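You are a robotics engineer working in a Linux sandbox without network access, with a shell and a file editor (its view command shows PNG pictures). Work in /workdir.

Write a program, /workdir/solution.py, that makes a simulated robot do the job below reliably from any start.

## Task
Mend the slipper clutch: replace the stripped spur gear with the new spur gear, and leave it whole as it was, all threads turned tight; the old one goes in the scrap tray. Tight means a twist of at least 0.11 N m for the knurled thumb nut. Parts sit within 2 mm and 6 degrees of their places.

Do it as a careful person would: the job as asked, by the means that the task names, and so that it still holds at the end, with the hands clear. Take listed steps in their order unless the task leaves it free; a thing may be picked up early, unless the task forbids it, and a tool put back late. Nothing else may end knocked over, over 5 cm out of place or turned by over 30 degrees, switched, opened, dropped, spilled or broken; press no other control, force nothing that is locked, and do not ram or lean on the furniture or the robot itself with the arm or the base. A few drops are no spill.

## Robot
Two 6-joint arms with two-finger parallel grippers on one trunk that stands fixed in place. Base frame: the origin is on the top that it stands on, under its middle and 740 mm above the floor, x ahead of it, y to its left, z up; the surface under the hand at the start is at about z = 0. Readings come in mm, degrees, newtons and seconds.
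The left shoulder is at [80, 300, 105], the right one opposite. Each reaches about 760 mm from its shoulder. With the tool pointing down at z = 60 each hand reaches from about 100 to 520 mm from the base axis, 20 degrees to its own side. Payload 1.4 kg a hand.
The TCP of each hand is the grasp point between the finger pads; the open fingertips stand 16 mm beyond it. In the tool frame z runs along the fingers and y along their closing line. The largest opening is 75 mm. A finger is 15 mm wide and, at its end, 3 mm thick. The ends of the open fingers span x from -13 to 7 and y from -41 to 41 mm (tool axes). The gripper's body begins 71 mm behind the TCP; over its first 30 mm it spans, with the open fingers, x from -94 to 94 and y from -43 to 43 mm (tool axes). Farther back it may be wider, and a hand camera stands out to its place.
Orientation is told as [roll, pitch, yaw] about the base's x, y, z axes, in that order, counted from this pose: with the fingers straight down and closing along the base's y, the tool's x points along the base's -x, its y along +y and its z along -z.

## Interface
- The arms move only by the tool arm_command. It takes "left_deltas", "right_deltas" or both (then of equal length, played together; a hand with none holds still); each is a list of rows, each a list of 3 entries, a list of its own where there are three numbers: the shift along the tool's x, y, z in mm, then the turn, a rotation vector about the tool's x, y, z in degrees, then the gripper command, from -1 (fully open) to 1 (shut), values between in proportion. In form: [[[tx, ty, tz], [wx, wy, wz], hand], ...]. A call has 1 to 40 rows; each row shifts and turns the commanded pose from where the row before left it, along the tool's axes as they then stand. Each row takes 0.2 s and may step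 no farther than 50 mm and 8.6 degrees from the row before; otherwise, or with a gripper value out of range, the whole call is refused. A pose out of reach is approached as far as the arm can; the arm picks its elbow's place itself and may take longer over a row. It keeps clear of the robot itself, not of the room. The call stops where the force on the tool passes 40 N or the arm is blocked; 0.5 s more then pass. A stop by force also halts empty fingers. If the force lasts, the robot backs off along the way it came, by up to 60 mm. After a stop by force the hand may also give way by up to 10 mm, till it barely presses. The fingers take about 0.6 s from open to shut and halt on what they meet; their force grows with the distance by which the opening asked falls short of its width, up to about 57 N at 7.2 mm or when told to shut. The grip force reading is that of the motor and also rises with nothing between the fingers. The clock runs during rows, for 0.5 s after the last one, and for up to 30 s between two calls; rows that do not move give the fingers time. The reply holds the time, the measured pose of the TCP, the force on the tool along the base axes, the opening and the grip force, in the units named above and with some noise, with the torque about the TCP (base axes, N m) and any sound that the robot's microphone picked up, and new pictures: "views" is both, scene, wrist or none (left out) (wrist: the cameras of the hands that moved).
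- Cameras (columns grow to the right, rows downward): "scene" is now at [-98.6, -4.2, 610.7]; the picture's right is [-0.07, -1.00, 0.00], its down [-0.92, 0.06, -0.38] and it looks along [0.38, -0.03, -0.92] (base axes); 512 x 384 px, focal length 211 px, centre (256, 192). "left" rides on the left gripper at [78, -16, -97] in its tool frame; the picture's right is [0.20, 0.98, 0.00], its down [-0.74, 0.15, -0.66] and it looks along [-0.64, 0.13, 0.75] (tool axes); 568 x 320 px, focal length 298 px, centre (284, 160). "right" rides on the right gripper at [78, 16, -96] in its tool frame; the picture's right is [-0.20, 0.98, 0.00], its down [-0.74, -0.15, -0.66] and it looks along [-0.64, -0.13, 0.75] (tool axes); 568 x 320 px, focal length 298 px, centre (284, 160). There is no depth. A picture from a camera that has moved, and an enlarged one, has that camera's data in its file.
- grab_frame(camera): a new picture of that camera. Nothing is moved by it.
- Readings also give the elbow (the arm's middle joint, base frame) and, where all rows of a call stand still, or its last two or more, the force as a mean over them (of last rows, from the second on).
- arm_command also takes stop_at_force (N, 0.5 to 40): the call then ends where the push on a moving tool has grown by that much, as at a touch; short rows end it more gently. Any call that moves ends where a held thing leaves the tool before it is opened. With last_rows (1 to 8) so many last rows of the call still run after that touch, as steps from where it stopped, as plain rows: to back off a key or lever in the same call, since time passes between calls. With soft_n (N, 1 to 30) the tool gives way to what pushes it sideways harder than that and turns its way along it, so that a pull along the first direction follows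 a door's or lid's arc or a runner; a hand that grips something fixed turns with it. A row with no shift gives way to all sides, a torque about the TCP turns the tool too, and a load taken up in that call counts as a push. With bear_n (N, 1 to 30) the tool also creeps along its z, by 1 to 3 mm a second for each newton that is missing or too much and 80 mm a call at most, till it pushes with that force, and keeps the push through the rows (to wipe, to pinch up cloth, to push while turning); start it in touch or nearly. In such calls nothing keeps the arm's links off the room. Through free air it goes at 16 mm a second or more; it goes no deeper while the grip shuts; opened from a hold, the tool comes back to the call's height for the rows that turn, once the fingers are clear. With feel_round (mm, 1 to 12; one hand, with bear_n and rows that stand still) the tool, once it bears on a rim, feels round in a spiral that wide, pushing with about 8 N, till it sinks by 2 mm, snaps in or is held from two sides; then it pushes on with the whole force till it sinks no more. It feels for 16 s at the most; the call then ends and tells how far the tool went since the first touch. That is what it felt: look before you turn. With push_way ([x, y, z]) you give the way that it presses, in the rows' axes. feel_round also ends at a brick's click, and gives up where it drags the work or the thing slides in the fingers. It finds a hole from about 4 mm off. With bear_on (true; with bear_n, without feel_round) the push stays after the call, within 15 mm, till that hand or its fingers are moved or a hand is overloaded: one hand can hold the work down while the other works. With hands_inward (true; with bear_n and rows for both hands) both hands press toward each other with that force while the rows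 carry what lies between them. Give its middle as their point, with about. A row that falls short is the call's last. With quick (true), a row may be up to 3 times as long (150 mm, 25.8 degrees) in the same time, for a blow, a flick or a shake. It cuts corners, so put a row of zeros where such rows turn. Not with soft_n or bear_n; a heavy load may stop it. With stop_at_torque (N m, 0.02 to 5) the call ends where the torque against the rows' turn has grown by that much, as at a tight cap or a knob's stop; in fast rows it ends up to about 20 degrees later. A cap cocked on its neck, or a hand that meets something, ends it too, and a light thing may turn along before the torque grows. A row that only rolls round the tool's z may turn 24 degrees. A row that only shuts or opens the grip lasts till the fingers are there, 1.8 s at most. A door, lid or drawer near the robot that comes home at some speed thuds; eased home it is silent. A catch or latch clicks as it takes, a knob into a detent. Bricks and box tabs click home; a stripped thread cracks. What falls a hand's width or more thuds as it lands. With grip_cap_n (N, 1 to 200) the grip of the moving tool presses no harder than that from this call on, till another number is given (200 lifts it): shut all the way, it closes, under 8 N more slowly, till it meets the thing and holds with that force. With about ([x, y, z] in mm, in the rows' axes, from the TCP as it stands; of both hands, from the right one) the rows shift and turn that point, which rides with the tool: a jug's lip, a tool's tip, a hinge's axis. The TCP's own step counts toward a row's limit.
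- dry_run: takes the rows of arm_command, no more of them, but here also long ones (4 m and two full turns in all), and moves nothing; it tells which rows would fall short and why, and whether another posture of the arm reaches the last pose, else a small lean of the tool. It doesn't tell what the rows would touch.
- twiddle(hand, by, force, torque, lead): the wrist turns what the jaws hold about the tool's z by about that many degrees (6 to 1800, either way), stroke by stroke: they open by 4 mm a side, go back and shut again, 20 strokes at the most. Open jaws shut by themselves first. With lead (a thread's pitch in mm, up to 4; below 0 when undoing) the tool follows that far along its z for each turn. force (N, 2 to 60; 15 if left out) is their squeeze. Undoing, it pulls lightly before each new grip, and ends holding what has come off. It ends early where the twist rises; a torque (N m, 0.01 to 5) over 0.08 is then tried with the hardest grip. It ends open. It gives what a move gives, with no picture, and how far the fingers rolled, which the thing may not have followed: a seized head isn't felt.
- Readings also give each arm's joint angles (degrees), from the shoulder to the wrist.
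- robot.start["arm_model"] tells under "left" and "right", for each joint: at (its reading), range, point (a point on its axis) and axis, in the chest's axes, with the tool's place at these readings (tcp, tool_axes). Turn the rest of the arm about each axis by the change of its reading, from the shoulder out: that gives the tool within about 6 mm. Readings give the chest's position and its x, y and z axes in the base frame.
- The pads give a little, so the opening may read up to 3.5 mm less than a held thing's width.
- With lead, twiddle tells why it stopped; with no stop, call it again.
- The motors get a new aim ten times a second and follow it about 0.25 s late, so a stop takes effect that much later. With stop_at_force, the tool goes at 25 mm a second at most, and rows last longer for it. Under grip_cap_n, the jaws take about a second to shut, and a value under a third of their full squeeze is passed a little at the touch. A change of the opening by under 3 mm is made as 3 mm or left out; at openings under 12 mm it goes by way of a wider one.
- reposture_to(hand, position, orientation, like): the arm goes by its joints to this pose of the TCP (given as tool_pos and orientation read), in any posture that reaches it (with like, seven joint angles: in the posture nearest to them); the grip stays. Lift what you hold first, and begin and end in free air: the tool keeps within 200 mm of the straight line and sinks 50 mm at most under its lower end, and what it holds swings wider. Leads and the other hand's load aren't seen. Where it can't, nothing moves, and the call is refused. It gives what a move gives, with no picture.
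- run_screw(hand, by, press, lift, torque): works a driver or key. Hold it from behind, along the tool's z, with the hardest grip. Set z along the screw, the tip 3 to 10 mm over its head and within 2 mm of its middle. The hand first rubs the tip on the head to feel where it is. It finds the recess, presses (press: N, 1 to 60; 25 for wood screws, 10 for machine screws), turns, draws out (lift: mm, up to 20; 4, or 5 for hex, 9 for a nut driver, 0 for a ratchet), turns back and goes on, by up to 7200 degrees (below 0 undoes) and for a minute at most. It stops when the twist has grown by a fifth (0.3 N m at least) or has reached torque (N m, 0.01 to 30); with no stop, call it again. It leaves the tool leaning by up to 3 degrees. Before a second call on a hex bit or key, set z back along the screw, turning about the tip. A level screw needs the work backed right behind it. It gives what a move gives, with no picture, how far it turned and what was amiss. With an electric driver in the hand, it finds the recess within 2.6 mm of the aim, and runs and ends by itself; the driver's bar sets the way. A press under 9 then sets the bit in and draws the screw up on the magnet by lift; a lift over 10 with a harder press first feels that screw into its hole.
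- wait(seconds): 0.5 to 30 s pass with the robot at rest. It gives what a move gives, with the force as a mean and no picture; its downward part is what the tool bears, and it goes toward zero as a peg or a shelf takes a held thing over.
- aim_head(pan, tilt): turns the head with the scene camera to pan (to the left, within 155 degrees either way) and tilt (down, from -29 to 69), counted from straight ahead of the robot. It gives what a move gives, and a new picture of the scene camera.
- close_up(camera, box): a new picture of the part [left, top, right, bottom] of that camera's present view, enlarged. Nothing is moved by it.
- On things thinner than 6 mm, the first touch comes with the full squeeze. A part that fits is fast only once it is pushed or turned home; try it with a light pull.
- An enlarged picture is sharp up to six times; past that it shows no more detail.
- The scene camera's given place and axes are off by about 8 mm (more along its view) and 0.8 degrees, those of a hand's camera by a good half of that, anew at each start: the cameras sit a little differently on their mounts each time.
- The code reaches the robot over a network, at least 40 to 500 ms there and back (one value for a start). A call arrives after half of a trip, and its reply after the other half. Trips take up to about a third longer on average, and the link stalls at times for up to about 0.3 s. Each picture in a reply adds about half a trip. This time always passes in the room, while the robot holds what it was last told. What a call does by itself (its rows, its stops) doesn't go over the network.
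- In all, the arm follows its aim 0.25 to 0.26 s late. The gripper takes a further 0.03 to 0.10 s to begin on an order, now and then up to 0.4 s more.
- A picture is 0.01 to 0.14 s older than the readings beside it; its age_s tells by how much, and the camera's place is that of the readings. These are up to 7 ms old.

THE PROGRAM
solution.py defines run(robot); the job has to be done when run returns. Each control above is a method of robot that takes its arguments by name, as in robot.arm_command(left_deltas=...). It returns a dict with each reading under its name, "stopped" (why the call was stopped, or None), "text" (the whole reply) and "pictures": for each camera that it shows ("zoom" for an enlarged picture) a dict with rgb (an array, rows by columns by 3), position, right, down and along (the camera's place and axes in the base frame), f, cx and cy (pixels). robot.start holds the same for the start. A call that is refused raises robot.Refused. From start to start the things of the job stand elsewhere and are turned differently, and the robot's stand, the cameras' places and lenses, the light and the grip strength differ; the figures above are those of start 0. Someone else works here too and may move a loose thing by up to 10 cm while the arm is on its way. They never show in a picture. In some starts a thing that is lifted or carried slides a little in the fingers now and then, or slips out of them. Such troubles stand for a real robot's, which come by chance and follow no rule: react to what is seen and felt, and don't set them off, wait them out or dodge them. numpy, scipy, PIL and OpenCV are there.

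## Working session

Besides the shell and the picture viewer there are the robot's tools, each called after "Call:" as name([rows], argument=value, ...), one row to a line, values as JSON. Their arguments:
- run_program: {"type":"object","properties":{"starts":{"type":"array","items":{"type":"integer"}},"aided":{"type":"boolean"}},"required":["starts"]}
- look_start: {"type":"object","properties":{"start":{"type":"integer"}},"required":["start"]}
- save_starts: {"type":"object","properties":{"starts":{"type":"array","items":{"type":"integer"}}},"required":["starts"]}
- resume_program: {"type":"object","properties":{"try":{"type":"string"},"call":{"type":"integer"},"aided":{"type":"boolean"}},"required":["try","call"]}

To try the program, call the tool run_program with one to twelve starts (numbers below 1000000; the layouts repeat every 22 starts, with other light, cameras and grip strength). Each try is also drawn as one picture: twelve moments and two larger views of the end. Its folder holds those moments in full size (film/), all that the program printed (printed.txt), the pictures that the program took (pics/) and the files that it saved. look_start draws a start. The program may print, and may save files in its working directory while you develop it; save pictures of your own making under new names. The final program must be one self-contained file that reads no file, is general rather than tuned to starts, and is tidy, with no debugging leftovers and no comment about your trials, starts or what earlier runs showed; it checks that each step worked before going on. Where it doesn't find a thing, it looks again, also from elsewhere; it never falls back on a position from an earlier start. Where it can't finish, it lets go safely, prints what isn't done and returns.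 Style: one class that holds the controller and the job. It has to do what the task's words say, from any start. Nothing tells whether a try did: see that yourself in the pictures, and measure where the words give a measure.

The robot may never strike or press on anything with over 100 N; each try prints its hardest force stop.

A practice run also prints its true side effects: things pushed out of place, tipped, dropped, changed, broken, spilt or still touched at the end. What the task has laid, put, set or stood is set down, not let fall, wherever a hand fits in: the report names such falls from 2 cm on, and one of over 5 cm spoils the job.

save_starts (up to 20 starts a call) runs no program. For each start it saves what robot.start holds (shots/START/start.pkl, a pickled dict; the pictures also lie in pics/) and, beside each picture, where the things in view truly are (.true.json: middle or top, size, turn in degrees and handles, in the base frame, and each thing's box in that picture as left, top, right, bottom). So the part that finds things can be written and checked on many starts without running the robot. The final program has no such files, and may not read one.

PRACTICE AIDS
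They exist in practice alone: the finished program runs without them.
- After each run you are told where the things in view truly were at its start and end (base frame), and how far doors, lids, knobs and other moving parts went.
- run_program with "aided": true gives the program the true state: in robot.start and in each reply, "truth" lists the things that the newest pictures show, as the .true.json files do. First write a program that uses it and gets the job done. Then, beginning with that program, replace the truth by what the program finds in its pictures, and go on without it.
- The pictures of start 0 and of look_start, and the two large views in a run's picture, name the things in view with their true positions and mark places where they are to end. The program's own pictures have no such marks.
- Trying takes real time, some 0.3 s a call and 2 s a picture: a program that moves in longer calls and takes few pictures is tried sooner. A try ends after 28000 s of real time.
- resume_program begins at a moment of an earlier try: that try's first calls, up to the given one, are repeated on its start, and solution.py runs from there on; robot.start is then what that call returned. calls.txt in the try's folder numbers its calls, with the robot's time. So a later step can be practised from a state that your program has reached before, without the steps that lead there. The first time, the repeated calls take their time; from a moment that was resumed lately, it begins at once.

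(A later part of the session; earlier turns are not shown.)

```bash
cd /workdir && ls && wc -l src/*.py old/final_042.py && diff <(cat old/src_042/*.py) <(cat src/*.py) | head -500
```

```text
__pycache__
ba.py
chk.py
devwrap.py
drop.py
dv.py
fits.py
full.py
hist.py
kin.py
lay.py
lg.sh
lib0.py
mk.sh
old
pics
probe1.py
runs
shots
show.py
solution.py
src
start0
t1.py
t10.py
t11.py
t12.py
t13.py
t14.py
t15.py
t16.py
t17.py
t18.py
t19.py
t2.py
t20.py
t21.py
t22.py
t23.py
t24.py
t25.py
t26.py
t27.py
t28.py
t29.py
t3.py
t4.py
t5.py
t6.py
t7.py
t8.py
t9.py
tmp
   137 src/a_geo.py
    44 src/b_arm.py
   209 src/c_vis.py
   108 src/d_shapes.py
  1098 src/e_ctl.py
  1582 old/final_042.py
  3178 total
447c447
<     return SimpleNamespace(name=name, shape=shape, seated=seated or shape, toppled=None,
---
>     return SimpleNamespace(name=name, shape=shape, seated=seated or shape, toppled=[],
452,456c452,457
< def on_its_side(part, shape, least_share):
<     """A part as it lies when it has toppled, with its top toward x."""
<     lying = pose((-points_of(shape)[:, 2].mean(), 0, part.width / 2), (0, 90, 0))
<     return make_thing(part.name, moved(shape, lying), period=180, rough=part.rough, least_share=least_share,
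<                       width=part.width, tips=1.2)
---
> def on_its_side(part, shape, least_share, flank=0):
>     """A part as it lies when it has toppled on to its flank at this bearing, with its top toward x."""
>     shape = moved(shape, pose(turn=(0, 90, 0)) @ pose(turn=(0, 0, -flank)))
>     low, high = points_of(shape).min(0), points_of(shape).max(0)
>     return make_thing(part.name, moved(shape, pose(-low - (high - low) * (0.5, 0.5, 0))), period=part.period or 180,
>                       rough=part.rough, least_share=least_share, width=high[1] - low[1], tips=0.4 * part.tips)
461,462c462,463
<     turns = [(thing, turn) for turn in range(0, max(thing.period, 1), 180)]
<     turns += [(thing.toppled, turn) for turn in range(-60, 120, 30) if thing.toppled]
---
>     turns = [(thing, turn) for turn in range(0, max(thing.period, 1), 30 if thing.toppled else 180)]
>     turns += [(form, turn) for form in thing.toppled for turn in range(-60, 120, 30)]
489,490c490,492
< NUT.toppled = on_its_side(NUT, NUT.shape, 0.5)
< SPRING.toppled = on_its_side(SPRING, [solid(disc(6.05, 0.8, 13.2), blue=-0.25)], 0.3)
---
> COVER.toppled = [on_its_side(COVER, COVER.shape, 0.5, flank) for flank in (-60.2, 60.2)]
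> NUT.toppled = [on_its_side(NUT, NUT.shape, 0.5)]
> SPRING.toppled = [on_its_side(SPRING, [solid(disc(6.05, 0.8, 13.2), blue=-0.25)], 0.3)]
538c540
<         self.bare = np.zeros(TABLE.shape[:2], bool)
---
>         self.bare, self.mapped = np.zeros((2, *TABLE.shape[:2]), bool)
719c721
<         if part is not COVER and COVER.name in self.places:
---
>         if part.name != COVER.name and COVER.name in self.places:
983a986
>         self.mapped = self.mapped | ~hidden
987c990
<         covered = 1 - cv2.medianBlur(self.bare.astype(np.uint8), 7)
---
>         covered = cv2.medianBlur((self.mapped & ~self.bare).astype(np.uint8), 7)
1045c1048
<         """Find a thing that is not where it was: near there with the hand, else with the head."""
---
>         """Find a thing that is not where it was: near there, round the arm's base, or with the head."""
1047,1048c1050,1052
<         for side in (0, 50, -50):
<             path = self.plan(self.view_from(last, side))
---
>         around = [pose((*(self.arm.base + 220 * heading(self.outward(last) + turn)), 0)) for turn in (-45, 45, -90, 90)]
>         for centre, side in [(last, side) for side in (0, 50, -50)] + [(centre, 0) for centre in around]:
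>             path = self.plan(self.view_from(centre, side))
1051c1055
<                 place = self.seek(thing, "hand", last[:3, 3], 130)
---
>                 place = self.seek(thing, "hand", centre[:3, 3], 130)
1058,1060c1062,1064
<     def lies_toppled(self, part):
<         """Look at a loose part from several sides, and note its place. Tells whether it has toppled."""
<         last, views, fits = self.place_of(part), [], []
---
>     def form_of(self, part):
>         """Look at a loose part from several sides, and note its place. Gives the form in which it lies."""
>         last, views, fits, search = self.place_of(part), [], [], max(16, part.size)
1066c1070
<                 views.append(self.look("hand", carry(last, points_of(part.shape)), 25))
---
>                 views.append(self.look("hand", carry(last, points_of(part.shape)), search + 8))
1068a1073
>             spread = variances(search / 2, search / 2, 2, 0.5, 0.5, 10 if form.period else 0.01)
1070,1071c1075
<                 spread = variances(8, 8, 2, 0.5, 0.5, 10 if form.period else 0.01)
<                 seen, share, _ = fit_shape(view, form.shape, place, spread, 16, part.rough)
---
>                 seen, share, _ = fit_shape(view, form.shape, place, spread, search, part.rough)
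1079c1083
<         return form is not part
---
>         return form
1183a1188
>         """Take a part so that it can go on the shaft. One that lies the wrong way round is turned first."""
1185,1186c1190,1193
<             yaws = [yaw_of(place) + self.grip_turn(part)] if part.period else self.outward(place) + np.array(SIDES)
<             return [self.grip_on(part, place, yaw, lean) for lean in LEANS for yaw in yaws]
---
>             if part.period:
>                 yaw = yaw_of(place) + self.grip_turn(part)
>                 return [self.grip_on(part, place, yaw + flip, lean) for flip in (0, 180) for lean in LEANS]
>             return [self.grip_on(part, place, self.outward(place) + side, lean) for lean in LEANS for side in SIDES]
1188a1196,1198
>         if part.period and abs(wrap(yaw_of(self.held_on_shaft(0)) - self.shaft_yaw(part))) > 90:
>             self.lay_aside(part, sides=(100, -100))
>             raise RuntimeError("the %s lay the wrong way round" % part.name)
1224,1225c1234,1235
<     def lay_aside(self, part):
<         spots = [(spot, bearing(spot[:2] - self.arm.base)) for spot in self.free_spots(part)]
---
>     def lay_aside(self, part, sides=(0,)):
>         spots = [(spot, bearing(spot[:2] - self.arm.base) + side) for spot in self.free_spots(part) for side in sides]
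1266c1276,1277
<             if not self.lies_toppled(part):
---
>             form = self.form_of(part)
>             if form is part:
1268c1279
<             self.tip(part.toppled)
---
>             self.tip(form)
1379c1390
<         """Lower the cover over the gears and press it home."""
---
>         """Lower the cover over the gears and press it home. If it is upside down, it meets the nut."""
1380a1392,1394
>         if not self.lower(self.held_on_shaft(SHAFT_TOP - 8), pace=5):
>             self.turn_over(part)
>             raise RuntimeError("the cover met the nut, and has been turned over")
```

```bash
cd /workdir && cat src/a_geo.py src/b_arm.py
```

```text
"""Mend the slipper clutch: swap its stripped spur gear for the new one and rebuild it.

All lengths are in mm and all angles in degrees. Poses are 4 x 4 matrices. Things are found by
fitting the outlines of their known shapes to the pictures, and the errors of the arms and of the
camera mounts are learnt from the same pictures while the job goes on.
"""
from types import SimpleNamespace

import cv2
import numpy as np
from numpy.lib.stride_tricks import sliding_window_view
from scipy.spatial.transform import Rotation

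# ---------------------------------------------------------------------------------------------
# Poses
# ---------------------------------------------------------------------------------------------

POINTING_DOWN = np.diag([-1.0, 1.0, -1.0, 1.0])


def pose(position=(0, 0, 0), turn=(0, 0, 0)):
    """The pose with this position and rotation vector."""
    matrix = np.eye(4)
    matrix[:3, :3] = cv2.Rodrigues(np.radians(np.asarray(turn, float)))[0]
    matrix[:3, 3] = position
    return matrix


def inverse(matrix):
    result = np.eye(4)
    result[:3, :3] = matrix[:3, :3].T
    result[:3, 3] = -matrix[:3, :3].T @ matrix[:3, 3]
    return result


def carry(matrix, points):
    """Points of a pose's own frame, told in the frame that the pose is given in."""
    return np.asarray(points, float) @ matrix[:3, :3].T + matrix[:3, 3]


def turn_of(matrix):
    return Rotation.from_matrix(matrix[:3, :3]).as_rotvec(degrees=True)


def offset_of(start, end):
    """The shift and the turn that lead from one pose to another, in the first one's axes."""
    step = inverse(start) @ end
    return np.r_[step[:3, 3], turn_of(step)]


def between(start, end, share):
    offset = offset_of(start, end) * share
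    return start @ pose(offset[:3], offset[3:])


def nearest_on(line, target):
    """The pose nearest to the target on a line through poses."""
    poses = (between(start, end, share) for start, end in zip(line, line[1:]) for share in np.linspace(0, 1, 11))
    return min(poses, key=lambda step: norm(offset_of(step, target)))


def raised(matrix, by):
    return pose((0, 0, by)) @ matrix


def variances(*spreads):
    return np.diag(np.square(np.array(spreads, float)))


def upright(position, yaw=0.0):
    return pose(position, (0, 0, yaw))


def yaw_of(matrix):
    """Heading of an upright thing, or of a tool that points down."""
    return np.degrees(np.arctan2(-matrix[0, 1], matrix[1, 1]))


def tool_pose(position, yaw, lean=0.0):
    """The tool pointing down; with a lean, the fingers point away from the hand's camera."""
    return upright(position, yaw) @ POINTING_DOWN @ pose(turn=(0, -lean, 0))


def wrap(angle):
    return (angle + 180.0) % 360.0 - 180.0


def bearing(vector):
    return np.degrees(np.arctan2(vector[1], vector[0]))


def heading(angle):
    return np.array([np.cos(np.radians(angle)), np.sin(np.radians(angle))])


def norm(vector):
    return float(np.linalg.norm(vector))


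def apart(first, second):
    """The level distance between two poses."""
    return norm(first[:2, 3] - second[:2, 3])


def ring(radius, centre=(0, 0), count=48):
    angles = np.linspace(0, 2 * np.pi, count, endpoint=False)
    return np.c_[np.cos(angles), np.sin(angles)] * radius + centre


def rounded(centres, radius):
    """Outline of a convex shape whose corners are arcs round these centres."""
    return hull_of(np.vstack([ring(radius, centre, 36) for centre in centres]))


def oblong(half_x, half_y, radius):
    corners = [(i * (half_x - radius), j * (half_y - radius)) for i in (-1, 1) for j in (-1, 1)]
    return rounded(corners, radius)


def hull_order(points):
    return cv2.convexHull(points.astype(np.float32), returnPoints=False)[:, 0]


def hull_of(points):
    return points[hull_order(points)]


def prism(outline, bottom, top):
    return np.vstack([np.c_[outline, np.full(len(outline), z)] for z in (bottom, top)])


def outside_by(polygon, points):
    """How far points lie outside a convex polygon that is in the order of hull_of."""
    sides = np.roll(polygon, -1, 0) - polygon
    normals = np.c_[sides[:, 1], -sides[:, 0]] / (np.hypot(*sides.T)[:, None] + 1e-9)
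    return (points @ normals.T - (polygon * normals).sum(1)).max(-1)


# ---------------------------------------------------------------------------------------------
# Arm kinematics
# ---------------------------------------------------------------------------------------------

MOVING_JOINTS = [0, 1, 3, 4, 5, 6]


def read_chain(model, chest):
    """The arm's six moving joints, in the base frame."""
    axes = np.array(model["axis"])[MOVING_JOINTS] @ chest[:3, :3].T
    tool = pose(model["tcp"])
    tool[:3, :3] = Rotation.from_matrix(np.array(model["tool_axes"]).T).as_matrix()
    return {"at": np.array(model["at"])[MOVING_JOINTS],
            "range": np.array(model["range"])[MOVING_JOINTS],
            "axes": axes / np.linalg.norm(axes, axis=1, keepdims=True),
            "points": carry(chest, np.array(model["point"])[MOVING_JOINTS]),
            "tool": chest @ tool}


def forward(chain, joints):
    """The tool's pose, and each joint's axis and a point on it, at these joint angles."""
    motion, axes, points = np.eye(4), [], []
    for axis, point, change in zip(chain["axes"], chain["points"], joints - chain["at"]):
        axes.append(motion[:3, :3] @ axis)
        points.append(carry(motion, point))
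        step = pose(turn=axis * change)
        step[:3, 3] = point - step[:3, :3] @ point
        motion = motion @ step
    return motion @ chain["tool"], np.array(axes), np.array(points)


def backward(chain, target, joints):
    """Joint angles for a tool pose, sought from the given ones; None where there are none."""
    for _ in range(40):
        tool, axes, points = forward(chain, joints)
        error = np.r_[target[:3, 3] - tool[:3, 3], 3.5 * turn_of(target @ inverse(tool))]
        if norm(error) < 0.02:
            return joints
        slopes = np.vstack([np.radians(np.cross(axes, tool[:3, 3] - points)).T, 3.5 * axes.T])
        step = np.linalg.solve(slopes.T @ slopes + 1e-3 * np.eye(6), slopes.T @ error)
        joints = joints + step * min(1.0, 20 / np.abs(step).max())
    return None
```

```bash
cd /workdir && cat src/c_vis.py src/d_shapes.py
```

```text
# ---------------------------------------------------------------------------------------------
# Fitting shapes to pictures
# ---------------------------------------------------------------------------------------------

EDGE_VARIANCE = 1.5     # square pixels


def make_view(picture):
    """A picture with its camera's pose and its lens."""
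    camera = pose(picture["position"])
    camera[:3, :3] = Rotation.from_matrix(np.c_[picture["right"], picture["down"], picture["along"]]).as_matrix()
    rgb = cv2.GaussianBlur(picture["rgb"].astype(np.float32), (0, 0), 0.7) + 6.0
    return {"camera": camera, "f": picture["f"], "rgb": rgb, "hidden": [],
            "centre": np.array([picture["cx"], picture["cy"]]) - 0.5}


def channel_of(rgb, name):
    """A measure of colour that hardly depends on the strength of the light."""
    red, green, blue = rgb[..., 0], rgb[..., 1], rgb[..., 2]
    if name == "blue":
        return (blue - red) / (blue + red)
    if name == "grey":
        return -np.abs(blue - red) / (blue + red)
    if name == "red":
        return (red - green) / (red + green)
    return np.log(red + green + blue) / 2


def project(view, points):
    local = carry(inverse(view["camera"]), points)
    return view["centre"] + view["f"] * local[..., :2] / np.maximum(local[..., 2:], 1.0)


def in_picture(view, pixels, border=0):
    height, width = view["rgb"].shape[:2]
    return (pixels > border).all(-1) & (pixels < (width - 1 - border, height - 1 - border)).all(-1)


def sight(view, pixels, height):
    """Where the rays through these pixels meet the level plane at this height."""
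    flat = (np.asarray(pixels, float) - view["centre"]) / view["f"]
    rays = np.concatenate([flat, np.ones_like(flat[..., :1])], -1) @ view["camera"][:3, :3].T
    origin = view["camera"][:3, 3]
    return origin + rays * (height - origin[2]) / np.minimum(rays[..., 2:], -1e-3)


def sample(image, pixels):
    flat = pixels.reshape(len(pixels), -1, 2).astype(np.float32)
    values = cv2.remap(image, flat, None, cv2.INTER_LINEAR, borderMode=cv2.BORDER_REPLICATE)
    return values.reshape(pixels.shape[:-1] + image.shape[2:])


def solid(points, hides=True, **steps):
    """A convex body. Across its outline, one of the named channels is higher inside by its step."""
    return {"points": points, "steps": steps, "hides": hides}


def points_of(shape):
    return np.vstack([body["points"] for body in shape])


def outline_marks(view, shape, place, spacing):
    """Marks along the visible outlines of a shape, whose solids are listed from back to front."""
    in_front, marks = list(view["hidden"]), []
    for body in reversed(shape):
        pixels = project(view, carry(place, body["points"]))
        order = hull_order(pixels)
        polygon, corners = pixels[order], body["points"][order]
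        if body["steps"]:
            sides = np.roll(polygon, -1, 0) - polygon
            lengths = np.hypot(*sides.T) + 1e-9
            ends = np.cumsum(lengths)
            along = np.arange(0.5, ends[-1], max(min(spacing, ends[-1] / 24), ends[-1] / 600))
            side = np.searchsorted(ends, along)
            share = (1 - (ends[side] - along) / lengths[side])[:, None]
            points = corners[side] * (1 - share) + np.roll(corners, -1, 0)[side] * share
            normals = np.c_[sides[side, 1], -sides[side, 0]] / lengths[side, None]
            at = project(view, carry(place, points))
            seen = in_picture(view, at, 4)
            for cover in in_front:
                seen &= outside_by(cover, at) > 4
            if seen.any():
                marks.append((body, points[seen], at[seen], normals[seen]))
        if body["hides"]:
            in_front.append(polygon)
    return marks


def edges_of(view, body, at, normals, reach):
    """Offsets along the normals to the nearest edges that look like this body's, with their trust.

    An edge is chosen by the body's own channels and then placed by its whole change of colour.
    """
    blur, margin = 1.0 + reach / 12, 9
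    steps = np.arange(-reach - margin, reach + margin + 1)
    tangents = normals[:, ::-1] * (1, -1)
    grid = (at[:, None, None] + normals[:, None, None] * steps[None, :, None, None]
            + tangents[:, None, None] * np.arange(-2, 3)[None, None, :, None])
    colours = sample(view["rgb"], grid).mean(2)
    taps = np.arange(1 - margin, margin)
    kernel = -taps * np.exp(-taps ** 2 / (2.0 * blur ** 2))
    kernel /= kernel[taps < 0].sum()
    strength = np.max([sliding_window_view(channel_of(colours, name), len(taps), axis=1) @ kernel / step
                       for name, step in body["steps"].items()], 0)
    before, here, after = strength[:, :-2], strength[:, 1:-1], strength[:, 2:]
    merit = np.sqrt(np.clip(here, 0, 3)) * (1 - 0.4 * (steps[margin:-margin] / reach) ** 2)
    merit *= (here >= before) & (here > after)
    rows, best = np.arange(len(at)), merit.argmax(1)
    trust = np.clip(2 * here[rows, best] - 0.6, 0, 1) * (merit[rows, best] > 0)
    near = colours[rows[:, None], best[:, None] + margin + np.arange(-5, 6)]
    change = np.einsum("nkc,nc->nk", near, near[:, :3].mean(1) - near[:, -3:].mean(1))
    fall = change[:, 1:-3] - change[:, 3:-1]
    peak = fall[:, 1:-1].argmax(1) + 1
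    left, top, right = (fall[rows, peak + k] for k in (-1, 0, 1))
    fine = np.clip((left - right) / (2 * np.minimum(left - 2 * top + right, -1e-6)), -0.5, 0.5)
    return best - reach + peak - 3 + fine, trust


def best_shift(view, marks, reach):
    """The shift in the picture that lays most marks on edges of the right kind, and their number."""
    stride = max(1, reach // 12)
    steps = np.arange(-reach, reach + 1, stride)
    shifts = np.stack(np.meshgrid(steps, steps), -1).reshape(-1, 2)
    gap = 1.5 * stride
    score = np.zeros(len(shifts))
    for body, _, at, normals in marks:
        inner, outer = ((at + side * gap * normals)[:, None] + shifts for side in (-1, 1))
        strengths = []
        for name, step in body["steps"].items():
            if (name, stride) not in view:
                view[name, stride] = channel_of(cv2.GaussianBlur(view["rgb"], (0, 0), gap / 2.5), name)
            strengths.append((sample(view[name, stride], inner) - sample(view[name, stride], outer)) / step)
        score += np.clip(np.max(strengths, 0), -0.5, 1.0).sum(0)
    return shifts[np.argmax(score)].astype(float), score.max()


def scale_at(view, point):
    """Pixels to the mm."""
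    return view["f"] / norm(view["camera"][:3, 3] - point)


def likely_places(view, shape, guesses, search):
    """Slide a shape up to search mm from each guess. Gives distinct places, the likeliest first."""
    found, places = [], []
    for guess in guesses:
        middle = carry(guess, points_of(shape).mean(0))
        marks = outline_marks(view, shape, guess, 9)
        count = sum(len(mark[1]) for mark in marks)
        if count >= 12:
            shift, score = best_shift(view, marks, int(search * scale_at(view, middle)) + 1)
            slid = sight(view, project(view, middle) + shift, middle[2]) - middle
            found.append((score / (count + 12), pose(slid) @ guess))
    for score, place in sorted(found, key=lambda entry: -entry[0]):
        if score > 0.3 and all(apart(place, other) > search for other in places):
            places.append(place)
    return places


def edge_offsets(view, marks, reach):
    found = [edges_of(view, body, at, normals, reach) for body, _, at, normals in marks]
    return np.concatenate([f[0] for f in found]), np.concatenate([f[1] for f in found])


def edge_slopes(view, marks, place):
    """How each mark moves along its normal as the shape shifts and turns in its own axes."""
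    points = np.vstack([mark[1] for mark in marks])
    normals = np.vstack([mark[3] for mark in marks])
    seen_from = inverse(view["camera"]) @ place
    local = carry(seen_from, points)
    pull = np.c_[normals, -(normals * local[:, :2]).sum(1) / local[:, 2]] * view["f"] / local[:, 2:]
    pull = pull @ seen_from[:3, :3]
    return np.c_[pull, np.radians(np.cross(points, pull))]


def fit_shape(view, shape, guess, spread, search, rough):
    """The pose of a shape that best fits a view, starting from a guess.

    spread is the covariance of the guess (three shifts and three turns in the shape's axes),
    search how many mm off it may appear, and rough how many mm nearer or farther it may seem than
    it is. Gives the pose, the share of the outline that was confirmed and the information matrix
    of the measurement.
    """
    middle = points_of(shape).mean(0)
    ray = np.r_[middle - (inverse(guess) @ view["camera"])[:3, 3], 0, 0, 0]
    seeming = np.outer(ray, ray) * (rough / norm(ray)) ** 2
    place, prior = guess, np.linalg.inv(spread + seeming)
    sweep = int(search * scale_at(view, carry(guess, middle)))
    for reach in [None] * (sweep > 8) + [14, 14] * (sweep > 60) + [8, 8, 5, 3, 3]:
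        marks = outline_marks(view, shape, place, 6 if reach else 9)
        if sum(len(mark[1]) for mark in marks) < 12:
            return guess, 0.0, np.zeros((6, 6))
        slopes = edge_slopes(view, marks, place)
        if reach:
            offsets, trust = edge_offsets(view, marks, reach)
        else:
            offsets = np.vstack([mark[3] for mark in marks]) @ best_shift(view, marks, sweep)[0]
            trust = np.ones(len(offsets))
        change = np.zeros(6)
        for _ in range(8):
            misses = offsets - slopes @ change
            weights = (trust / (1 + (misses / (0.3 * reach)) ** 2) ** 2 if reach else trust) / EDGE_VARIANCE
            information = slopes.T @ (slopes * weights[:, None])
            pull = slopes.T @ (weights * offsets) - prior @ offset_of(guess, place)
            change = np.linalg.solve(information + prior, pull)
        place = place @ pose(change[:3], change[3:])
    change = spread @ prior @ offset_of(guess, place)
    share = float(np.mean((trust > 0.2) & (np.abs(misses) < 1.6)))
    return guess @ pose(change[:3], change[3:]), share, np.linalg.solve(np.eye(6) + information @ seeming, information)


# ---------------------------------------------------------------------------------------------
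# The things' shapes. A part's origin is the middle of its underside, on its bore's axis.
# ---------------------------------------------------------------------------------------------

def disc(radius, bottom, top, centre=(0, 0)):
    return prism(ring(radius, centre), bottom, top)


def box(xs, ys, zs):
    return np.array([(x, y, z) for x in xs for y in ys for z in zs], float)


def egg(radius, nose_radius, nose_at):
    return hull_of(np.vstack([ring(radius), ring(nose_radius, (nose_at, 0))]))


def moved(shape, place):
    return [dict(body, points=carry(place, body["points"])) for body in shape]


def finger_shape(width):
    """Both fingers in the tool's frame: first their tips, then their upper parts."""
    tip = [(6, 0, 15.7), (6, 2.86, 15.7), (-4.64, 0, 15.7), (-4.64, 2.86, 15.7),
           (7.31, 2.16, 13.02), (7.31, 0, 13.02), (-17.3, 0, 1.32)]
    middle = [(7.17, 7.25, -12.26), (7.17, 0.41, -12.26), (-27.47, 0.41, -12.26)]
    root = [(8.33, 24.3, -55), (8.33, 2.68, -55), (-63.71, 2.68, -55)]
    return [solid((np.array(points) + (0, width / 2, 0)) * (1, side, 1), **steps)
            for points, steps in ((tip + middle, {"light": -0.25}), (middle + root, {}))
            for side in (-1, 1)]


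def hand_points(width):
    """Points that fill the fingers, the gripper's body and its camera."""
    bodies = [body["points"] for body in finger_shape(width)]
    bodies += [box((-94, 12), (-43, 43), (-101, -71)), box((62, 94), (-32, 32), (-112, -80))]
    return np.vstack([(points[:, None] * share + points * (1 - share)).reshape(-1, 3)
                      for points in bodies for share in np.linspace(0.1, 0.5, 5)])


def gear_shape(pad_step):
    """A spur gear is known by the friction pad on its face, for its teeth blur its outline."""
    return [solid(disc(21.5, 0, 8)), solid(disc(16.53, 8.2, 8.2), hides=False, blue=pad_step),
            solid(disc(8.85, 8.2, 8.2), hides=False, blue=-pad_step)]


def plate_shape(radius, **steps):
    return [solid(disc(17, 0, 3)), solid(disc(radius, 3.1, 3.2), blue=0.1, grey=0.15, **steps), solid(disc(8.4, 5, 12))]


def make_thing(name, shape, period=0, rough=0.0, seated=None, least_share=0.5, **handling):
    """period is the turn after which it looks the same (0 if it is round), rough how many mm its
    distance may be misjudged by its outline, seated its shape as it shows on the shaft, and
    least_share how much of its outline has to be seen."""
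    extent = np.ptp(points_of(shape), axis=0)
    return SimpleNamespace(name=name, shape=shape, seated=seated or shape, toppled=[],
                           size=extent[:2].max(), length=extent[0], height=extent[2],
                           period=period, rough=rough, least_share=least_share, **handling)


def on_its_side(part, shape, least_share, flank=0):
    """A part as it lies when it has toppled on to its flank at this bearing, with its top toward x."""
    shape = moved(shape, pose(turn=(0, 90, 0)) @ pose(turn=(0, 0, -flank)))
    low, high = points_of(shape).min(0), points_of(shape).max(0)
    return make_thing(part.name, moved(shape, pose(-low - (high - low) * (0.5, 0.5, 0))), period=part.period or 180,
                      rough=part.rough, least_share=least_share, width=high[1] - low[1], tips=0.4 * part.tips)


def postures_of(thing):
    """The forms in which a thing may lie at a place, each with the turns to try it at."""
    turns = [(thing, turn) for turn in range(0, max(thing.period, 1), 30 if thing.toppled else 180)]
    turns += [(form, turn) for form in thing.toppled for turn in range(-60, 120, 30)]
    return [(form, upright((0, 0, 0), turn)) for form, turn in turns]


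MOTOR_PLATE = rounded([(x, side * y) for x, y in ((-20, 12), (8, 20), (40, 10)) for side in (-1, 1)], 13)
CLUTCH = make_thing("clutch", [solid(prism(oblong(85, 62.2, 2), 0, 5.1), blue=0.3),
                               solid(disc(25, 8, 59, (-43, 22))),
                               solid(disc(15, 4, 60, (29, 0))),
                               solid(prism(MOTOR_PLATE, 60.4, 62.8), blue=0.25),
                               solid(disc(7.2, 71.2, 71.2, (-42.4, 22.2)), light=0.2),
                               solid(prism(egg(23.8, 9.1, 29.3), 62.8, 65.3), blue=-0.3),
                               solid(disc(7.5, 65, 81, (29.3, 0)))], period=360)
COILS = solid(disc(6.1, 1.6, 12.2), blue=-0.25)
TRAY = make_thing("scrap tray", [solid(prism(oblong(65, 50, 12), 0, 25), red=0.25)], period=180, rough=5)

# The parts: their width in the grip, the height of their underside on the shaft, that of the
# fingertips above it, and how far the hand may be turned from the clutch's length beside them.
COVER = make_thing("gear cover", [solid(prism(egg(27.2, 12.8, 29), 0, 56.7), grey=0.15, light=-0.25)],
                   period=360, rough=1, width=53, seat=62.8, tips=14, leeway=0)
NUT = make_thing("thumb nut", [solid(np.vstack([disc(9.86, 0.6, 9.3), disc(9, 0, 10)]), red=0.25)], rough=1,
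                 width=20, seat=105.8, tips=2.5, leeway=90)
SPRING = make_thing("spring", [COILS], seated=[COILS, solid(disc(2.6, 14, 22.5))], rough=5,
                    width=13, seat=92, tips=3, leeway=90)
PLATE = make_thing("slipper plate", plate_shape(17.1), seated=plate_shape(17.22, light=-0.1), rough=2,
                   width=16.5, seat=80, tips=7, leeway=90)
OLD_GEAR = make_thing("stripped gear", gear_shape(0.15), rough=2, width=43, seat=72, tips=2.5, leeway=30)
NEW_GEAR = make_thing("new gear", gear_shape(-0.15), rough=2, width=43, seat=72, tips=1.5, leeway=30)
COVER.toppled = [on_its_side(COVER, COVER.shape, 0.5, flank) for flank in (-60.2, 60.2)]
NUT.toppled = [on_its_side(NUT, NUT.shape, 0.5)]
SPRING.toppled = [on_its_side(SPRING, [solid(disc(6.05, 0.8, 13.2), blue=-0.25)], 0.3)]

GRIPPER_BODY = prism(oblong(94, 43, 10), -101, -71)
SHAFT_TOP = 114.5
THREAD_START = 111.3    # height of the nut's underside where the threads meet
PITCH = 0.8
TRAY_FLOOR = 5.0
```

```bash
cd /workdir && sed -n 1,480p src/e_ctl.py
```

```text
# ---------------------------------------------------------------------------------------------
# The controller and the job
# ---------------------------------------------------------------------------------------------

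TIP_AHEAD = 15.7        # of the TCP
FULL_OPENING = 75.0
GRIP_FORCE = 40
HARDEST_GRIP = 200
TRAVEL_HEIGHT = 134.0   # of the lowest point of the hand and its load
STROKE = 200            # of the wrist on the nut
TIGHT_TWIST = 0.22      # N m: twice what is asked, and less than the fingers can give
HEAD_POSES = [(0, 62), (-30, 55), (30, 55)]
SIDES = [0, -25, 25, -50, 50, -75, 75, -95, 95]     # yaws of the hand, from the arm's own plane
LEANS = [0, 8, 16, 24, 32]
TIPPING_LEAN = 37
MOST_REPEATS = 3        # of the same trouble with the same part
MOST_TROUBLES = 20
EASY_REACH = 400
MAST_ROOM = 60          # between the gripper's body and the axis of the head's mast

# An arm's errors: joint offsets, joint slack, camera mount, and two landmarks' poses.
OFFSETS, SLACK, MOUNT = slice(0, 6), slice(6, 12), slice(12, 18)
LANDMARKS = {"clutch": slice(18, 24), "thing": slice(24, 30)}
SLACK_SPREAD = np.array([0.15, 0.08, 0.08, 0.25, 0.15, 0.15])
FIT_FLOOR = variances(0.08, 0.08, 0.15, 0.05, 0.05, 0.05)

CELL = 5.0
TABLE = np.stack(np.meshgrid(np.arange(-200, 700, CELL), np.arange(-700, 700, CELL), 0, indexing="ij"), -1)[:, :, 0]


class ClutchMender:
    """A step that fails raises RuntimeError; it is then tried again from what is seen."""

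    def __init__(self, robot):
        self.robot = robot
        self.arms = [self.make_arm(name) for name in ("left", "right")]
        self.arm = self.fitter = self.arms[0]
        self.reply = robot.start
        self.scene = make_view(robot.start["pictures"]["scene"])
        self.bare, self.mapped = np.zeros((2, *TABLE.shape[:2]), bool)
        self.clutch_in_scene = None
        self.places = {}        # of the loose things, in the clutch's frame
        self.stack = [OLD_GEAR, PLATE, SPRING, NUT, COVER]
        self.proud = 0.0        # how far the stack's top part stands above its seat
        self.mistaken = []      # places where a part only seemed to lie
        self.troubles = []

    # ----- Arms and their readings -----

    def make_arm(self, name):
        """All that is known of an arm: its kinematics, its camera, its errors and what it holds."""
        start = self.robot.start
        chest = pose(start["chest position"])
        chest[:3, :3] = np.array(start["chest axes"]).T
        chain = read_chain(start["arm_model"][name], chest)
        arm = SimpleNamespace(name=name, chain=chain, base=chain["points"][0][:2], grip=-1.0,
                              errors=np.zeros(12), landmarks={}, held=None, in_hand=None, held_width=0.0,
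                              spread=np.zeros((30, 30)), last_look=chain["at"],
                              blocked=[], at_start=True, at_work=False, knows_mount=False, knows_clutch=False)
        self.note_readings(arm, start)
        arm.aim = arm.read
        arm.lens = make_view(start["pictures"][name])
        arm.given_mount = inverse(arm.read) @ arm.lens["camera"]
        arm.mount = arm.given_mount
        arm.spread[:18, :18] = variances(*[2.0] * 6, *SLACK_SPREAD, 5, 5, 5, 0.4, 0.4, 0.4)
        return arm

    @staticmethod
    def note_readings(arm, reply):
        arm.read = pose(reply[arm.name + "_tool_pos"])
        arm.read[:3, :3] = Rotation.from_euler("xyz", reply[arm.name + "_orientation"], degrees=True).as_matrix()
        arm.read = arm.read @ POINTING_DOWN
        arm.joints = np.array(reply[arm.name + "_joint angles"])[MOVING_JOINTS]
        ClutchMender.refine_joints(arm)
        arm.width = reply[arm.name + "_gripper_width"]
        arm.push, arm.twist = reply[arm.name + "_ft_force"][2], reply[arm.name + "_ft_torque"][2]

    @staticmethod
    def refine_joints(arm):
        """The tool's pose is read more finely than the joints are."""
        joints = backward(arm.chain, arm.read, arm.joints)
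        if joints is not None:
            arm.joints = joints

    def joint_errors(self):
        return self.arm.errors[OFFSETS] + self.arm.errors[SLACK]

    def tool(self):
        """Where the tool truly is."""
        return forward(self.arm.chain, self.arm.joints + self.joint_errors())[0]

    def outward(self, place):
        return bearing(place[:2, 3] - self.arm.base)

    def distance(self, place, arm=None):
        return norm(place[:2, 3] - (arm or self.arm).base)

    def joints_for(self, tool):
        """The joint readings that put the tool truly there, whether in their range or not."""
        out, sense = self.outward(tool), np.sign(self.arm.chain["axes"][0, 2])
        usual = np.array([sense * out, 10, 100, 60, 90, sense * wrap(out - yaw_of(tool))])
        joints = backward(self.arm.chain, tool, usual)
        return None if joints is None else joints - self.joint_errors()

    def reaches(self, tool):
        joints, (low, high) = self.joints_for(tool), self.arm.chain["range"].T
        return joints is not None and (joints > low + 1.5).all() and (joints < high - 1.5).all()

    def leant_to_reach(self, tool):
        """The same pose, with the fingers leant outward as far as the wrist's range demands."""
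        axis = np.r_[heading(self.outward(tool) - 90), 0]
        for lean in range(0, 62, 2):
            leant = pose(turn=lean * axis) @ tool
            leant[:3, 3] = tool[:3, 3]
            if self.reaches(leant):
                return leant
        return tool

    # ----- Moving -----

    def reading_for(self, tool):
        joints = self.joints_for(tool)
        if joints is None:
            raise RuntimeError("a place is out of reach")
        return forward(self.arm.chain, joints)[0]

    def rows_through(self, aims):
        steps = zip([self.arm.aim, *aims], aims)
        return [[*offset_of(start, end).reshape(2, 3).tolist(), self.arm.grip] for start, end in steps]

    def command(self, aims, pace=30.0, rest=0, **options):
        """Lead the commanded pose through these poses. Tells whether the call was stopped."""
        arm, steps = self.arm, []
        for start, end in zip([arm.aim, *aims], aims):
            offset = offset_of(start, end)
            count = int(max(norm(offset[:3]) / pace, norm(offset[3:]) / 8.4)) + 1
            steps += [between(start, end, (step + 1) / count) for step in range(count)]
        steps += [[arm.aim, *steps][-1]] * rest
        for first in range(0, len(steps), 40):
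            line = steps[first:first + 40]
            self.reply = self.robot.arm_command(**{arm.name + "_deltas": self.rows_through(line)}, **options)
            self.note_readings(arm, self.reply)
            stopped = bool(self.reply["stopped"]) or "out of reach" in self.reply["text"]
            if "on the row's line" in self.reply["text"]:
                arm.aim = nearest_on([arm.aim, *line], arm.read)
            else:
                arm.aim = arm.read if stopped else line[-1]
            self.check_grip()
            if stopped:
                return True
        return False

    def move(self, *tools, **options):
        """Move the tool truly through these poses. Tells whether it was stopped."""
        return self.command([self.reading_for(tool) for tool in tools], **options)

    def go(self, *tools, **options):
        """Move along a way that ought to be free."""
        if self.move(*tools, **options):
            raise RuntimeError("the arm was stopped on its way")

    def allow_for_lag(self):
        """The soft joints rest a little off their aim; count further moves more from where they are."""
        self.arm.aim = between(self.arm.aim, self.arm.read, 0.6)

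    def settle(self, tool):
        """Bring the free tool just to this pose."""
        for _ in range(3):
            miss = offset_of(self.tool(), tool)
            if norm(miss[:3] * (1, 1, 0.7)) < 0.6 and norm(miss[3:5]) < 0.8:
                return
            self.allow_for_lag()
            self.move(tool)

    def lower(self, tool, past=0.0, within=2.5, pace=3):
        """Feel the way down to this pose, or a little past it. Tells whether it came within so much.

        The joints' friction can feel like a touch, so an early touch is tried with more force.
        """
        for force, allowed in ((5, 1.5), (9, within), (14, within), (14, within)):
            touched = self.move(raised(tool, -past), pace=pace, stop_at_force=force)
            if self.tool()[2, 3] < tool[2, 3] + allowed:
                return True
            if not touched:
                self.allow_for_lag()
        return False

    def descend(self, tool, within=2.5):
        """Come down along a way that ought to be free, but may not be."""
        if not self.lower(tool, within=within, pace=5):
            self.arm.blocked.append(tool)
            raise RuntimeError("the hand met something on its way down")

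    def hanging(self, tool):
        """How far the fingertips or the held part hang below the TCP."""
        points = [(0, 0, TIP_AHEAD)]
        if self.arm.held:
            points += list(carry(self.arm.in_hand, points_of(self.arm.held.shape)))
        return tool[2, 3] - carry(tool, points)[:, 2].min()

    def route(self, target, radius):
        """Go up, draw in to this radius, swing round the base, reach out and come down."""
        start = self.tool()
        height = TRAVEL_HEIGHT + max(self.hanging(start), self.hanging(target))
        ends = [(self.outward(tool), wrap(yaw_of(tool) - self.outward(tool))) for tool in (start, target)]
        swing = [tool_pose((*(self.arm.base + radius * heading(out)), height), out + side)
                 for out, side in np.linspace(*ends, int(np.ptp(ends, axis=0).max() / 15) + 2)]
        above = [raised(tool, max(0.0, height - tool[2, 3])) for tool in (start, target)]
        path = [start, above[0], *swing, above[1], target]
        return [self.leant_to_reach(between(a, b, share)) for a, b in zip(path, path[1:])
                for share in np.linspace(0, 1, int(norm(offset_of(a, b) * (1, 1, 1, 2, 2, 2)) / 28) + 2)[1:]
                if norm(offset_of(a, b)) > 1]

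    @staticmethod
    def mast_room(tool):
        return min(MAST_ROOM + 15, outside_by(hull_of(carry(tool, GRIPPER_BODY)[:, :2]), np.zeros(2)))

    def hand_room(self, tool, part):
        """How far the hand stays from the clutch, and from the cover unless that is the part in hand."""
        bodies = moved(self.assembly().shape[1:] + [solid(disc(3, 0, SHAFT_TOP))], self.origin())
        if part.name != COVER.name and COVER.name in self.places:
            bodies += moved(COVER.shape, self.place_of(COVER))
        hand = carry(tool, hand_points(self.arm.width))
        return min(np.maximum(outside_by(hull_of(body["points"][:, :2]), hand[:, :2]),
                              hand[:, 2] - body["points"][:, 2].max()).min() for body in bodies)

    def plan(self, target, further=()):
        """A way to this pose that is clear of the robot itself, as are the further poses; or None."""
        nearer = min(self.distance(self.tool()), self.distance(target))
        room = min(MAST_ROOM, self.mast_room(self.tool()), self.mast_room(target)) - 8
        for radius in (nearer if apart(self.tool(), target) < 80 else np.clip(nearer, 150, 230), 150, 120):
            try:
                path = self.route(target, radius)
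                aims = [self.reading_for(step) for step in path[::-(len(path) // 30 + 1)][::-1] + [target, *further]]
            except RuntimeError:
                continue
            if radius == 120 or all(self.mast_room(step) > room for step in path):
                trial = self.robot.dry_run(**{self.arm.name + "_deltas": self.rows_through(aims)})
                if "every row is in reach" in trial["text"]:
                    return path
        return None

    def travel(self, target):
        path = self.plan(target)
        if path is None:
            raise RuntimeError("there is no clear way for the arm")
        self.go(*path)

    def hover_over(self, tools, hover):
        """Go to so far above the first of these poses that the hand can come down to, if possible
        with room to spare. Gives the pose's index, or None."""
        for spare, room in ((18, MAST_ROOM + 10), (18, MAST_ROOM), (0, MAST_ROOM), (0, MAST_ROOM / 2)):
            for index, tool in enumerate(tools):
                if self.mast_room(tool) > room and self.reaches(tool):
                    further = [raised(tool, up) @ pose((out, 0, 0)) for up in (hover, 0) for out in (-spare, spare)]
                    path = self.plan(raised(tool, hover), further)
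                    if path is not None:
                        self.go(*path)
                        return index
        return None

    def rise(self):
        """Go straight up to the height for travelling."""
        tool = self.tool()
        missing = TRAVEL_HEIGHT + self.hanging(tool) - tool[2, 3]
        if missing > 2:
            heights = np.linspace(0, missing, int(missing / 20) + 2)[1:]
            self.go(*[self.leant_to_reach(raised(tool, up)) for up in heights])

    def swing_to(self, out):
        """Draw the hand in, high and close to the arm's base, and swing it round to this bearing."""
        if self.arm.at_start:
            self.leave_start()
        now = self.outward(self.tool())
        tucked = [tool_pose((*(self.arm.base + 150 * heading(angle)), 220), angle, 28)
                  for angle in np.linspace(now, out, int(abs(out - now) / 8) + 2)]
        if self.arm.at_work:
            self.travel(tucked[0])
        self.go(*tucked)

    def leave_start(self):
        """Make the hand slim and back it out sideways, as it may begin behind something."""
        self.arm.at_start = False
        self.open_to(15)
        self.go(pose((-60, 50 * np.sign(self.arm.base[1]), 0)) @ self.tool())

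    def stow(self):
        self.swing_to(0)
        self.arm.at_work = False

    # ----- Gripping -----

    def open_to(self, width):
        self.arm.held = None
        self.arm.grip = float(np.clip(1 - 2 * width / FULL_OPENING, -1, 1))
        self.command([], rest=4)

    def open_for(self, width):
        """Set the opening where the fingers are clear of everything."""
        self.rise()
        self.open_to(width)

    def close_on(self, part, place, force=GRIP_FORCE):
        arm = self.arm
        arm.grip = 1.0
        self.command([], rest=6, grip_cap_n=force)
        if not min(part.width, part.length) - 4 < arm.width < part.width + 2.5:
            raise RuntimeError("the fingers missed the " + part.name)
        arm.held, arm.in_hand, arm.held_width = part, inverse(self.tool()) @ place, arm.width

    def check_grip(self):
        part = self.arm.held
        if part and self.arm.width < self.arm.held_width - 4:
            self.note_place(part, upright((*self.held_place()[:2, 3], 0)))
            self.arm.held = None
            raise RuntimeError("the %s slipped out of the fingers" % part.name)

    def held_place(self):
        return self.tool() @ self.arm.in_hand

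    def holding_at(self, position, yaw):
        """The pose, with this yaw, in which the tool holds its part upright at this position."""
        tool = inverse(self.arm.in_hand)
        return upright(position, yaw - yaw_of(tool)) @ tool

    @staticmethod
    def grip_on(part, place, yaw, lean=0):
        tips = carry(place, (0, 0, part.tips + abs(lean) / 10))
        return tool_pose(tips, yaw, lean) @ pose((0, 0, -TIP_AHEAD))

    # ----- Looking -----

    def lens_of(self, camera):
        return self.scene if camera == "scene" else dict(self.arm.lens, camera=self.tool() @ self.arm.mount)

    def look(self, camera, points, margin, masked=()):
        """An enlarged picture of these points, from the "scene" camera or the one on the "hand"."""
        lens = self.lens_of(camera)
        pixels, border = project(lens, points), margin * scale_at(lens, points.mean(0))
        size = np.array(lens["rgb"].shape[1::-1], float)
        low, high = np.clip(pixels.min(0) - border, 0, size), np.clip(pixels.max(0) + border, 0, size)
        extent = size * np.clip(((high - low) / size).max(), 0.2, 1.0)
        corner = np.clip((low + high - extent) / 2, 0, size - extent)
        window = [int(round(value)) for value in (*corner, *(corner + extent))]
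        reply = self.robot.close_up(camera=camera if camera == "scene" else self.arm.name, box=window)
        view = make_view(reply["pictures"]["zoom"])
        if camera == "hand":
            self.place_view(view)
        view["hidden"] += [hull_of(project(view, body["points"])) for body in masked]
        return view

    def place_view(self, view):
        """Give a hand's view the camera's true place, and mask what the hand and its load hide."""
        arm = self.arm
        arm.read = view["camera"] @ inverse(arm.given_mount)
        self.refine_joints(arm)
        kept = np.exp(-np.abs(arm.joints - arm.last_look) / 8.0)
        arm.last_look = arm.joints
        arm.errors[SLACK] *= kept
        arm.spread[SLACK] *= kept[:, None]
        arm.spread[:, SLACK] *= kept
        arm.spread[SLACK, SLACK] += np.diag((1 - kept ** 2) * SLACK_SPREAD ** 2)
        view["camera"] = self.tool() @ arm.mount
        in_front = finger_shape(arm.width) + (moved(arm.held.shape, arm.in_hand) if arm.held else [])
        view["hidden"] = [hull_of(project(view, body["points"])) for body in moved(in_front, self.tool())]

    def learn(self, view, thing, expected, slopes, search, slot):
        """Fit a thing where it is expected, and correct the errors that explain the difference.

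        If it fits badly, the shift in this slot of the errors is doubted and it is fitted again.
        """
        arm, lever, doubt = self.arm, np.eye(6), np.zeros(30)
        lever[:3, 3:] = np.radians(np.cross(points_of(thing.shape).mean(0), np.eye(3))).T
        doubt[slot][:2] = (search / 2) ** 2
        fits = []
        for prior in (arm.spread, arm.spread + np.diag(doubt)):
            spread = slopes @ prior @ slopes.T + lever @ FIT_FLOOR @ lever.T
            fits.append((*fit_shape(view, thing.shape, expected, spread, search, thing.rough), prior, spread))
            if fits[0][1] > 0.8:
                break
        place, share, information, prior, spread = fits[fits[-1][1] > fits[0][1] + 0.1]
        if share < thing.least_share:
            return False
        gain = prior @ slopes.T
        change = gain @ np.linalg.solve(spread, offset_of(expected, place))
        arm.spread = prior - gain @ np.linalg.solve(np.eye(6) + information @ spread, information) @ gain.T
        arm.errors += change[:12]
        arm.mount = arm.mount @ pose(*change[MOUNT].reshape(2, 3))
        for name, landmark in arm.landmarks.items():
            arm.landmarks[name] = landmark @ pose(*change[LANDMARKS[name]].reshape(2, 3))
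        return True

    @staticmethod
    def apparent_motion(place, axes, points):
        """How a thing seems to move, in its own axes, as the camera turns about these axes."""
        axes, points = axes @ place[:3, :3], carry(inverse(place), points)
        return -np.vstack([np.radians(np.cross(points, axes)).T, axes.T])

    def mount_slopes(self, view, place):
        slopes, camera = np.zeros((6, 30)), view["camera"]
        slopes[:3, 12:15] = -place[:3, :3].T @ camera[:3, :3]
        slopes[:, 15:18] = self.apparent_motion(place, camera[:3, :3].T, np.tile(camera[:3, 3], (3, 1)))
        return slopes

    def sight_fingers(self):
        """Learn the camera's mount from a picture of the open fingers."""
        fingers = make_thing("fingers", finger_shape(self.arm.width), least_share=0.6)
        view = self.look("hand", carry(self.tool(), points_of(fingers.shape[:2])), 12)
        view.update(camera=self.arm.mount, hidden=[])
        self.arm.knows_mount |= self.learn(view, fingers, np.eye(4), self.mount_slopes(view, np.eye(4)), 12, MOUNT)

    def set_landmark(self, name, place, *spreads):
        arm, slot = self.arm, LANDMARKS[name]
        arm.landmarks[name] = place
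        arm.spread[slot], arm.spread[:, slot] = 0, 0
        arm.spread[slot, slot] = variances(*spreads)

    def sight_landmark(self, name, thing, search):
        """Learn the arm's errors and a landmark's place from a picture of it."""
        arm = self.arm
        expected = arm.landmarks[name]
        view = self.look("hand", carry(expected, points_of(thing.shape)), 4 + search)
        slopes = self.mount_slopes(view, expected)
        _, axes, points = forward(arm.chain, arm.joints + self.joint_errors())
        slopes[:, OFFSETS] = slopes[:, SLACK] = self.apparent_motion(expected, axes, points)
        slopes[:, LANDMARKS[name]] = np.eye(6)
        return self.learn(view, thing, expected, slopes, search, LANDMARKS[name])

    def assembly(self):
        """The clutch with the parts that are on it."""
        parts = [body for part in self.stack
                 for body in moved(part.seated, pose((0, 0, part.seat + self.proud * (part is self.stack[-1]))))]
        return make_thing(CLUTCH.name, CLUTCH.shape + parts, CLUTCH.period)

    def sight_clutch(self, search=4):
        return self.sight_landmark("clutch", self.assembly(), search)

    def sight_held(self):
        """See how the held part lies in the fingers, where it may have slid."""
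        arm, part = self.arm, self.arm.held
        view = self.look("hand", carry(self.held_place(), points_of(part.shape)), 8)
        view.update(camera=arm.mount, hidden=view["hidden"][:4])
        spread = variances(1, 1, 1, 2, 2, 2 if part.period else 0.01)
        fits = [fit_shape(view, part.shape, arm.in_hand, doubt ** 2 * spread, 2 * doubt, part.rough)
                for doubt in (1, 4)]
        place, share, _ = fits[fits[1][1] > fits[0][1] + 0.1]
        if share > 0.4:
            arm.in_hand = place

    def sight_on_shaft(self, part, height):
        """A part's pose in the clutch's frame, if it is seen on the shaft at about this height."""
        expected = self.on_shaft(height)
        view = self.look("hand", carry(expected, points_of(part.shape)), 10)
        place, share, _ = fit_shape(view, part.seated, expected,
                                    variances(0.4, 0.4, 4, 0.4, 0.4, 2 if part.period else 0.01), 6, part.rough)
        return inverse(self.on_shaft(0)) @ place if share > 0.4 else None

    # ----- Finding things -----

    def origin(self, camera="hand"):
        """The clutch's pose as this camera has it. The cameras agree only relative to it."""
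        return self.clutch_in_scene if camera == "scene" else self.arm.landmarks["clutch"]

    def place_of(self, thing, camera="hand"):
        return self.origin(camera) @ self.places[thing.name]

    def note_place(self, thing, place, camera="hand"):
        self.places[thing.name] = inverse(self.origin(camera)) @ place

    def map_table(self, pan=0, tilt=62):
        """Note where the scene camera sees bare table. What the arms hide stays as it was."""
        self.scene = make_view(self.robot.aim_head(pan=pan, tilt=tilt)["pictures"]["scene"])
        pixels = project(self.scene, TABLE)
        colours, hidden = sample(self.scene["rgb"], pixels), ~in_picture(self.scene, pixels)
        tones = np.stack([channel_of(colours, name) for name in ("blue", "red", "light")], -1)
        before_robot = ~hidden & (np.linalg.norm(TABLE - (100, 0, 0), axis=-1) < 250)
        alike = np.abs(tones - np.median(tones[before_robot], 0)) < (0.09, 0.07, 0.15)
        bare = ~hidden & alike[..., 0] & alike[..., 1]
```

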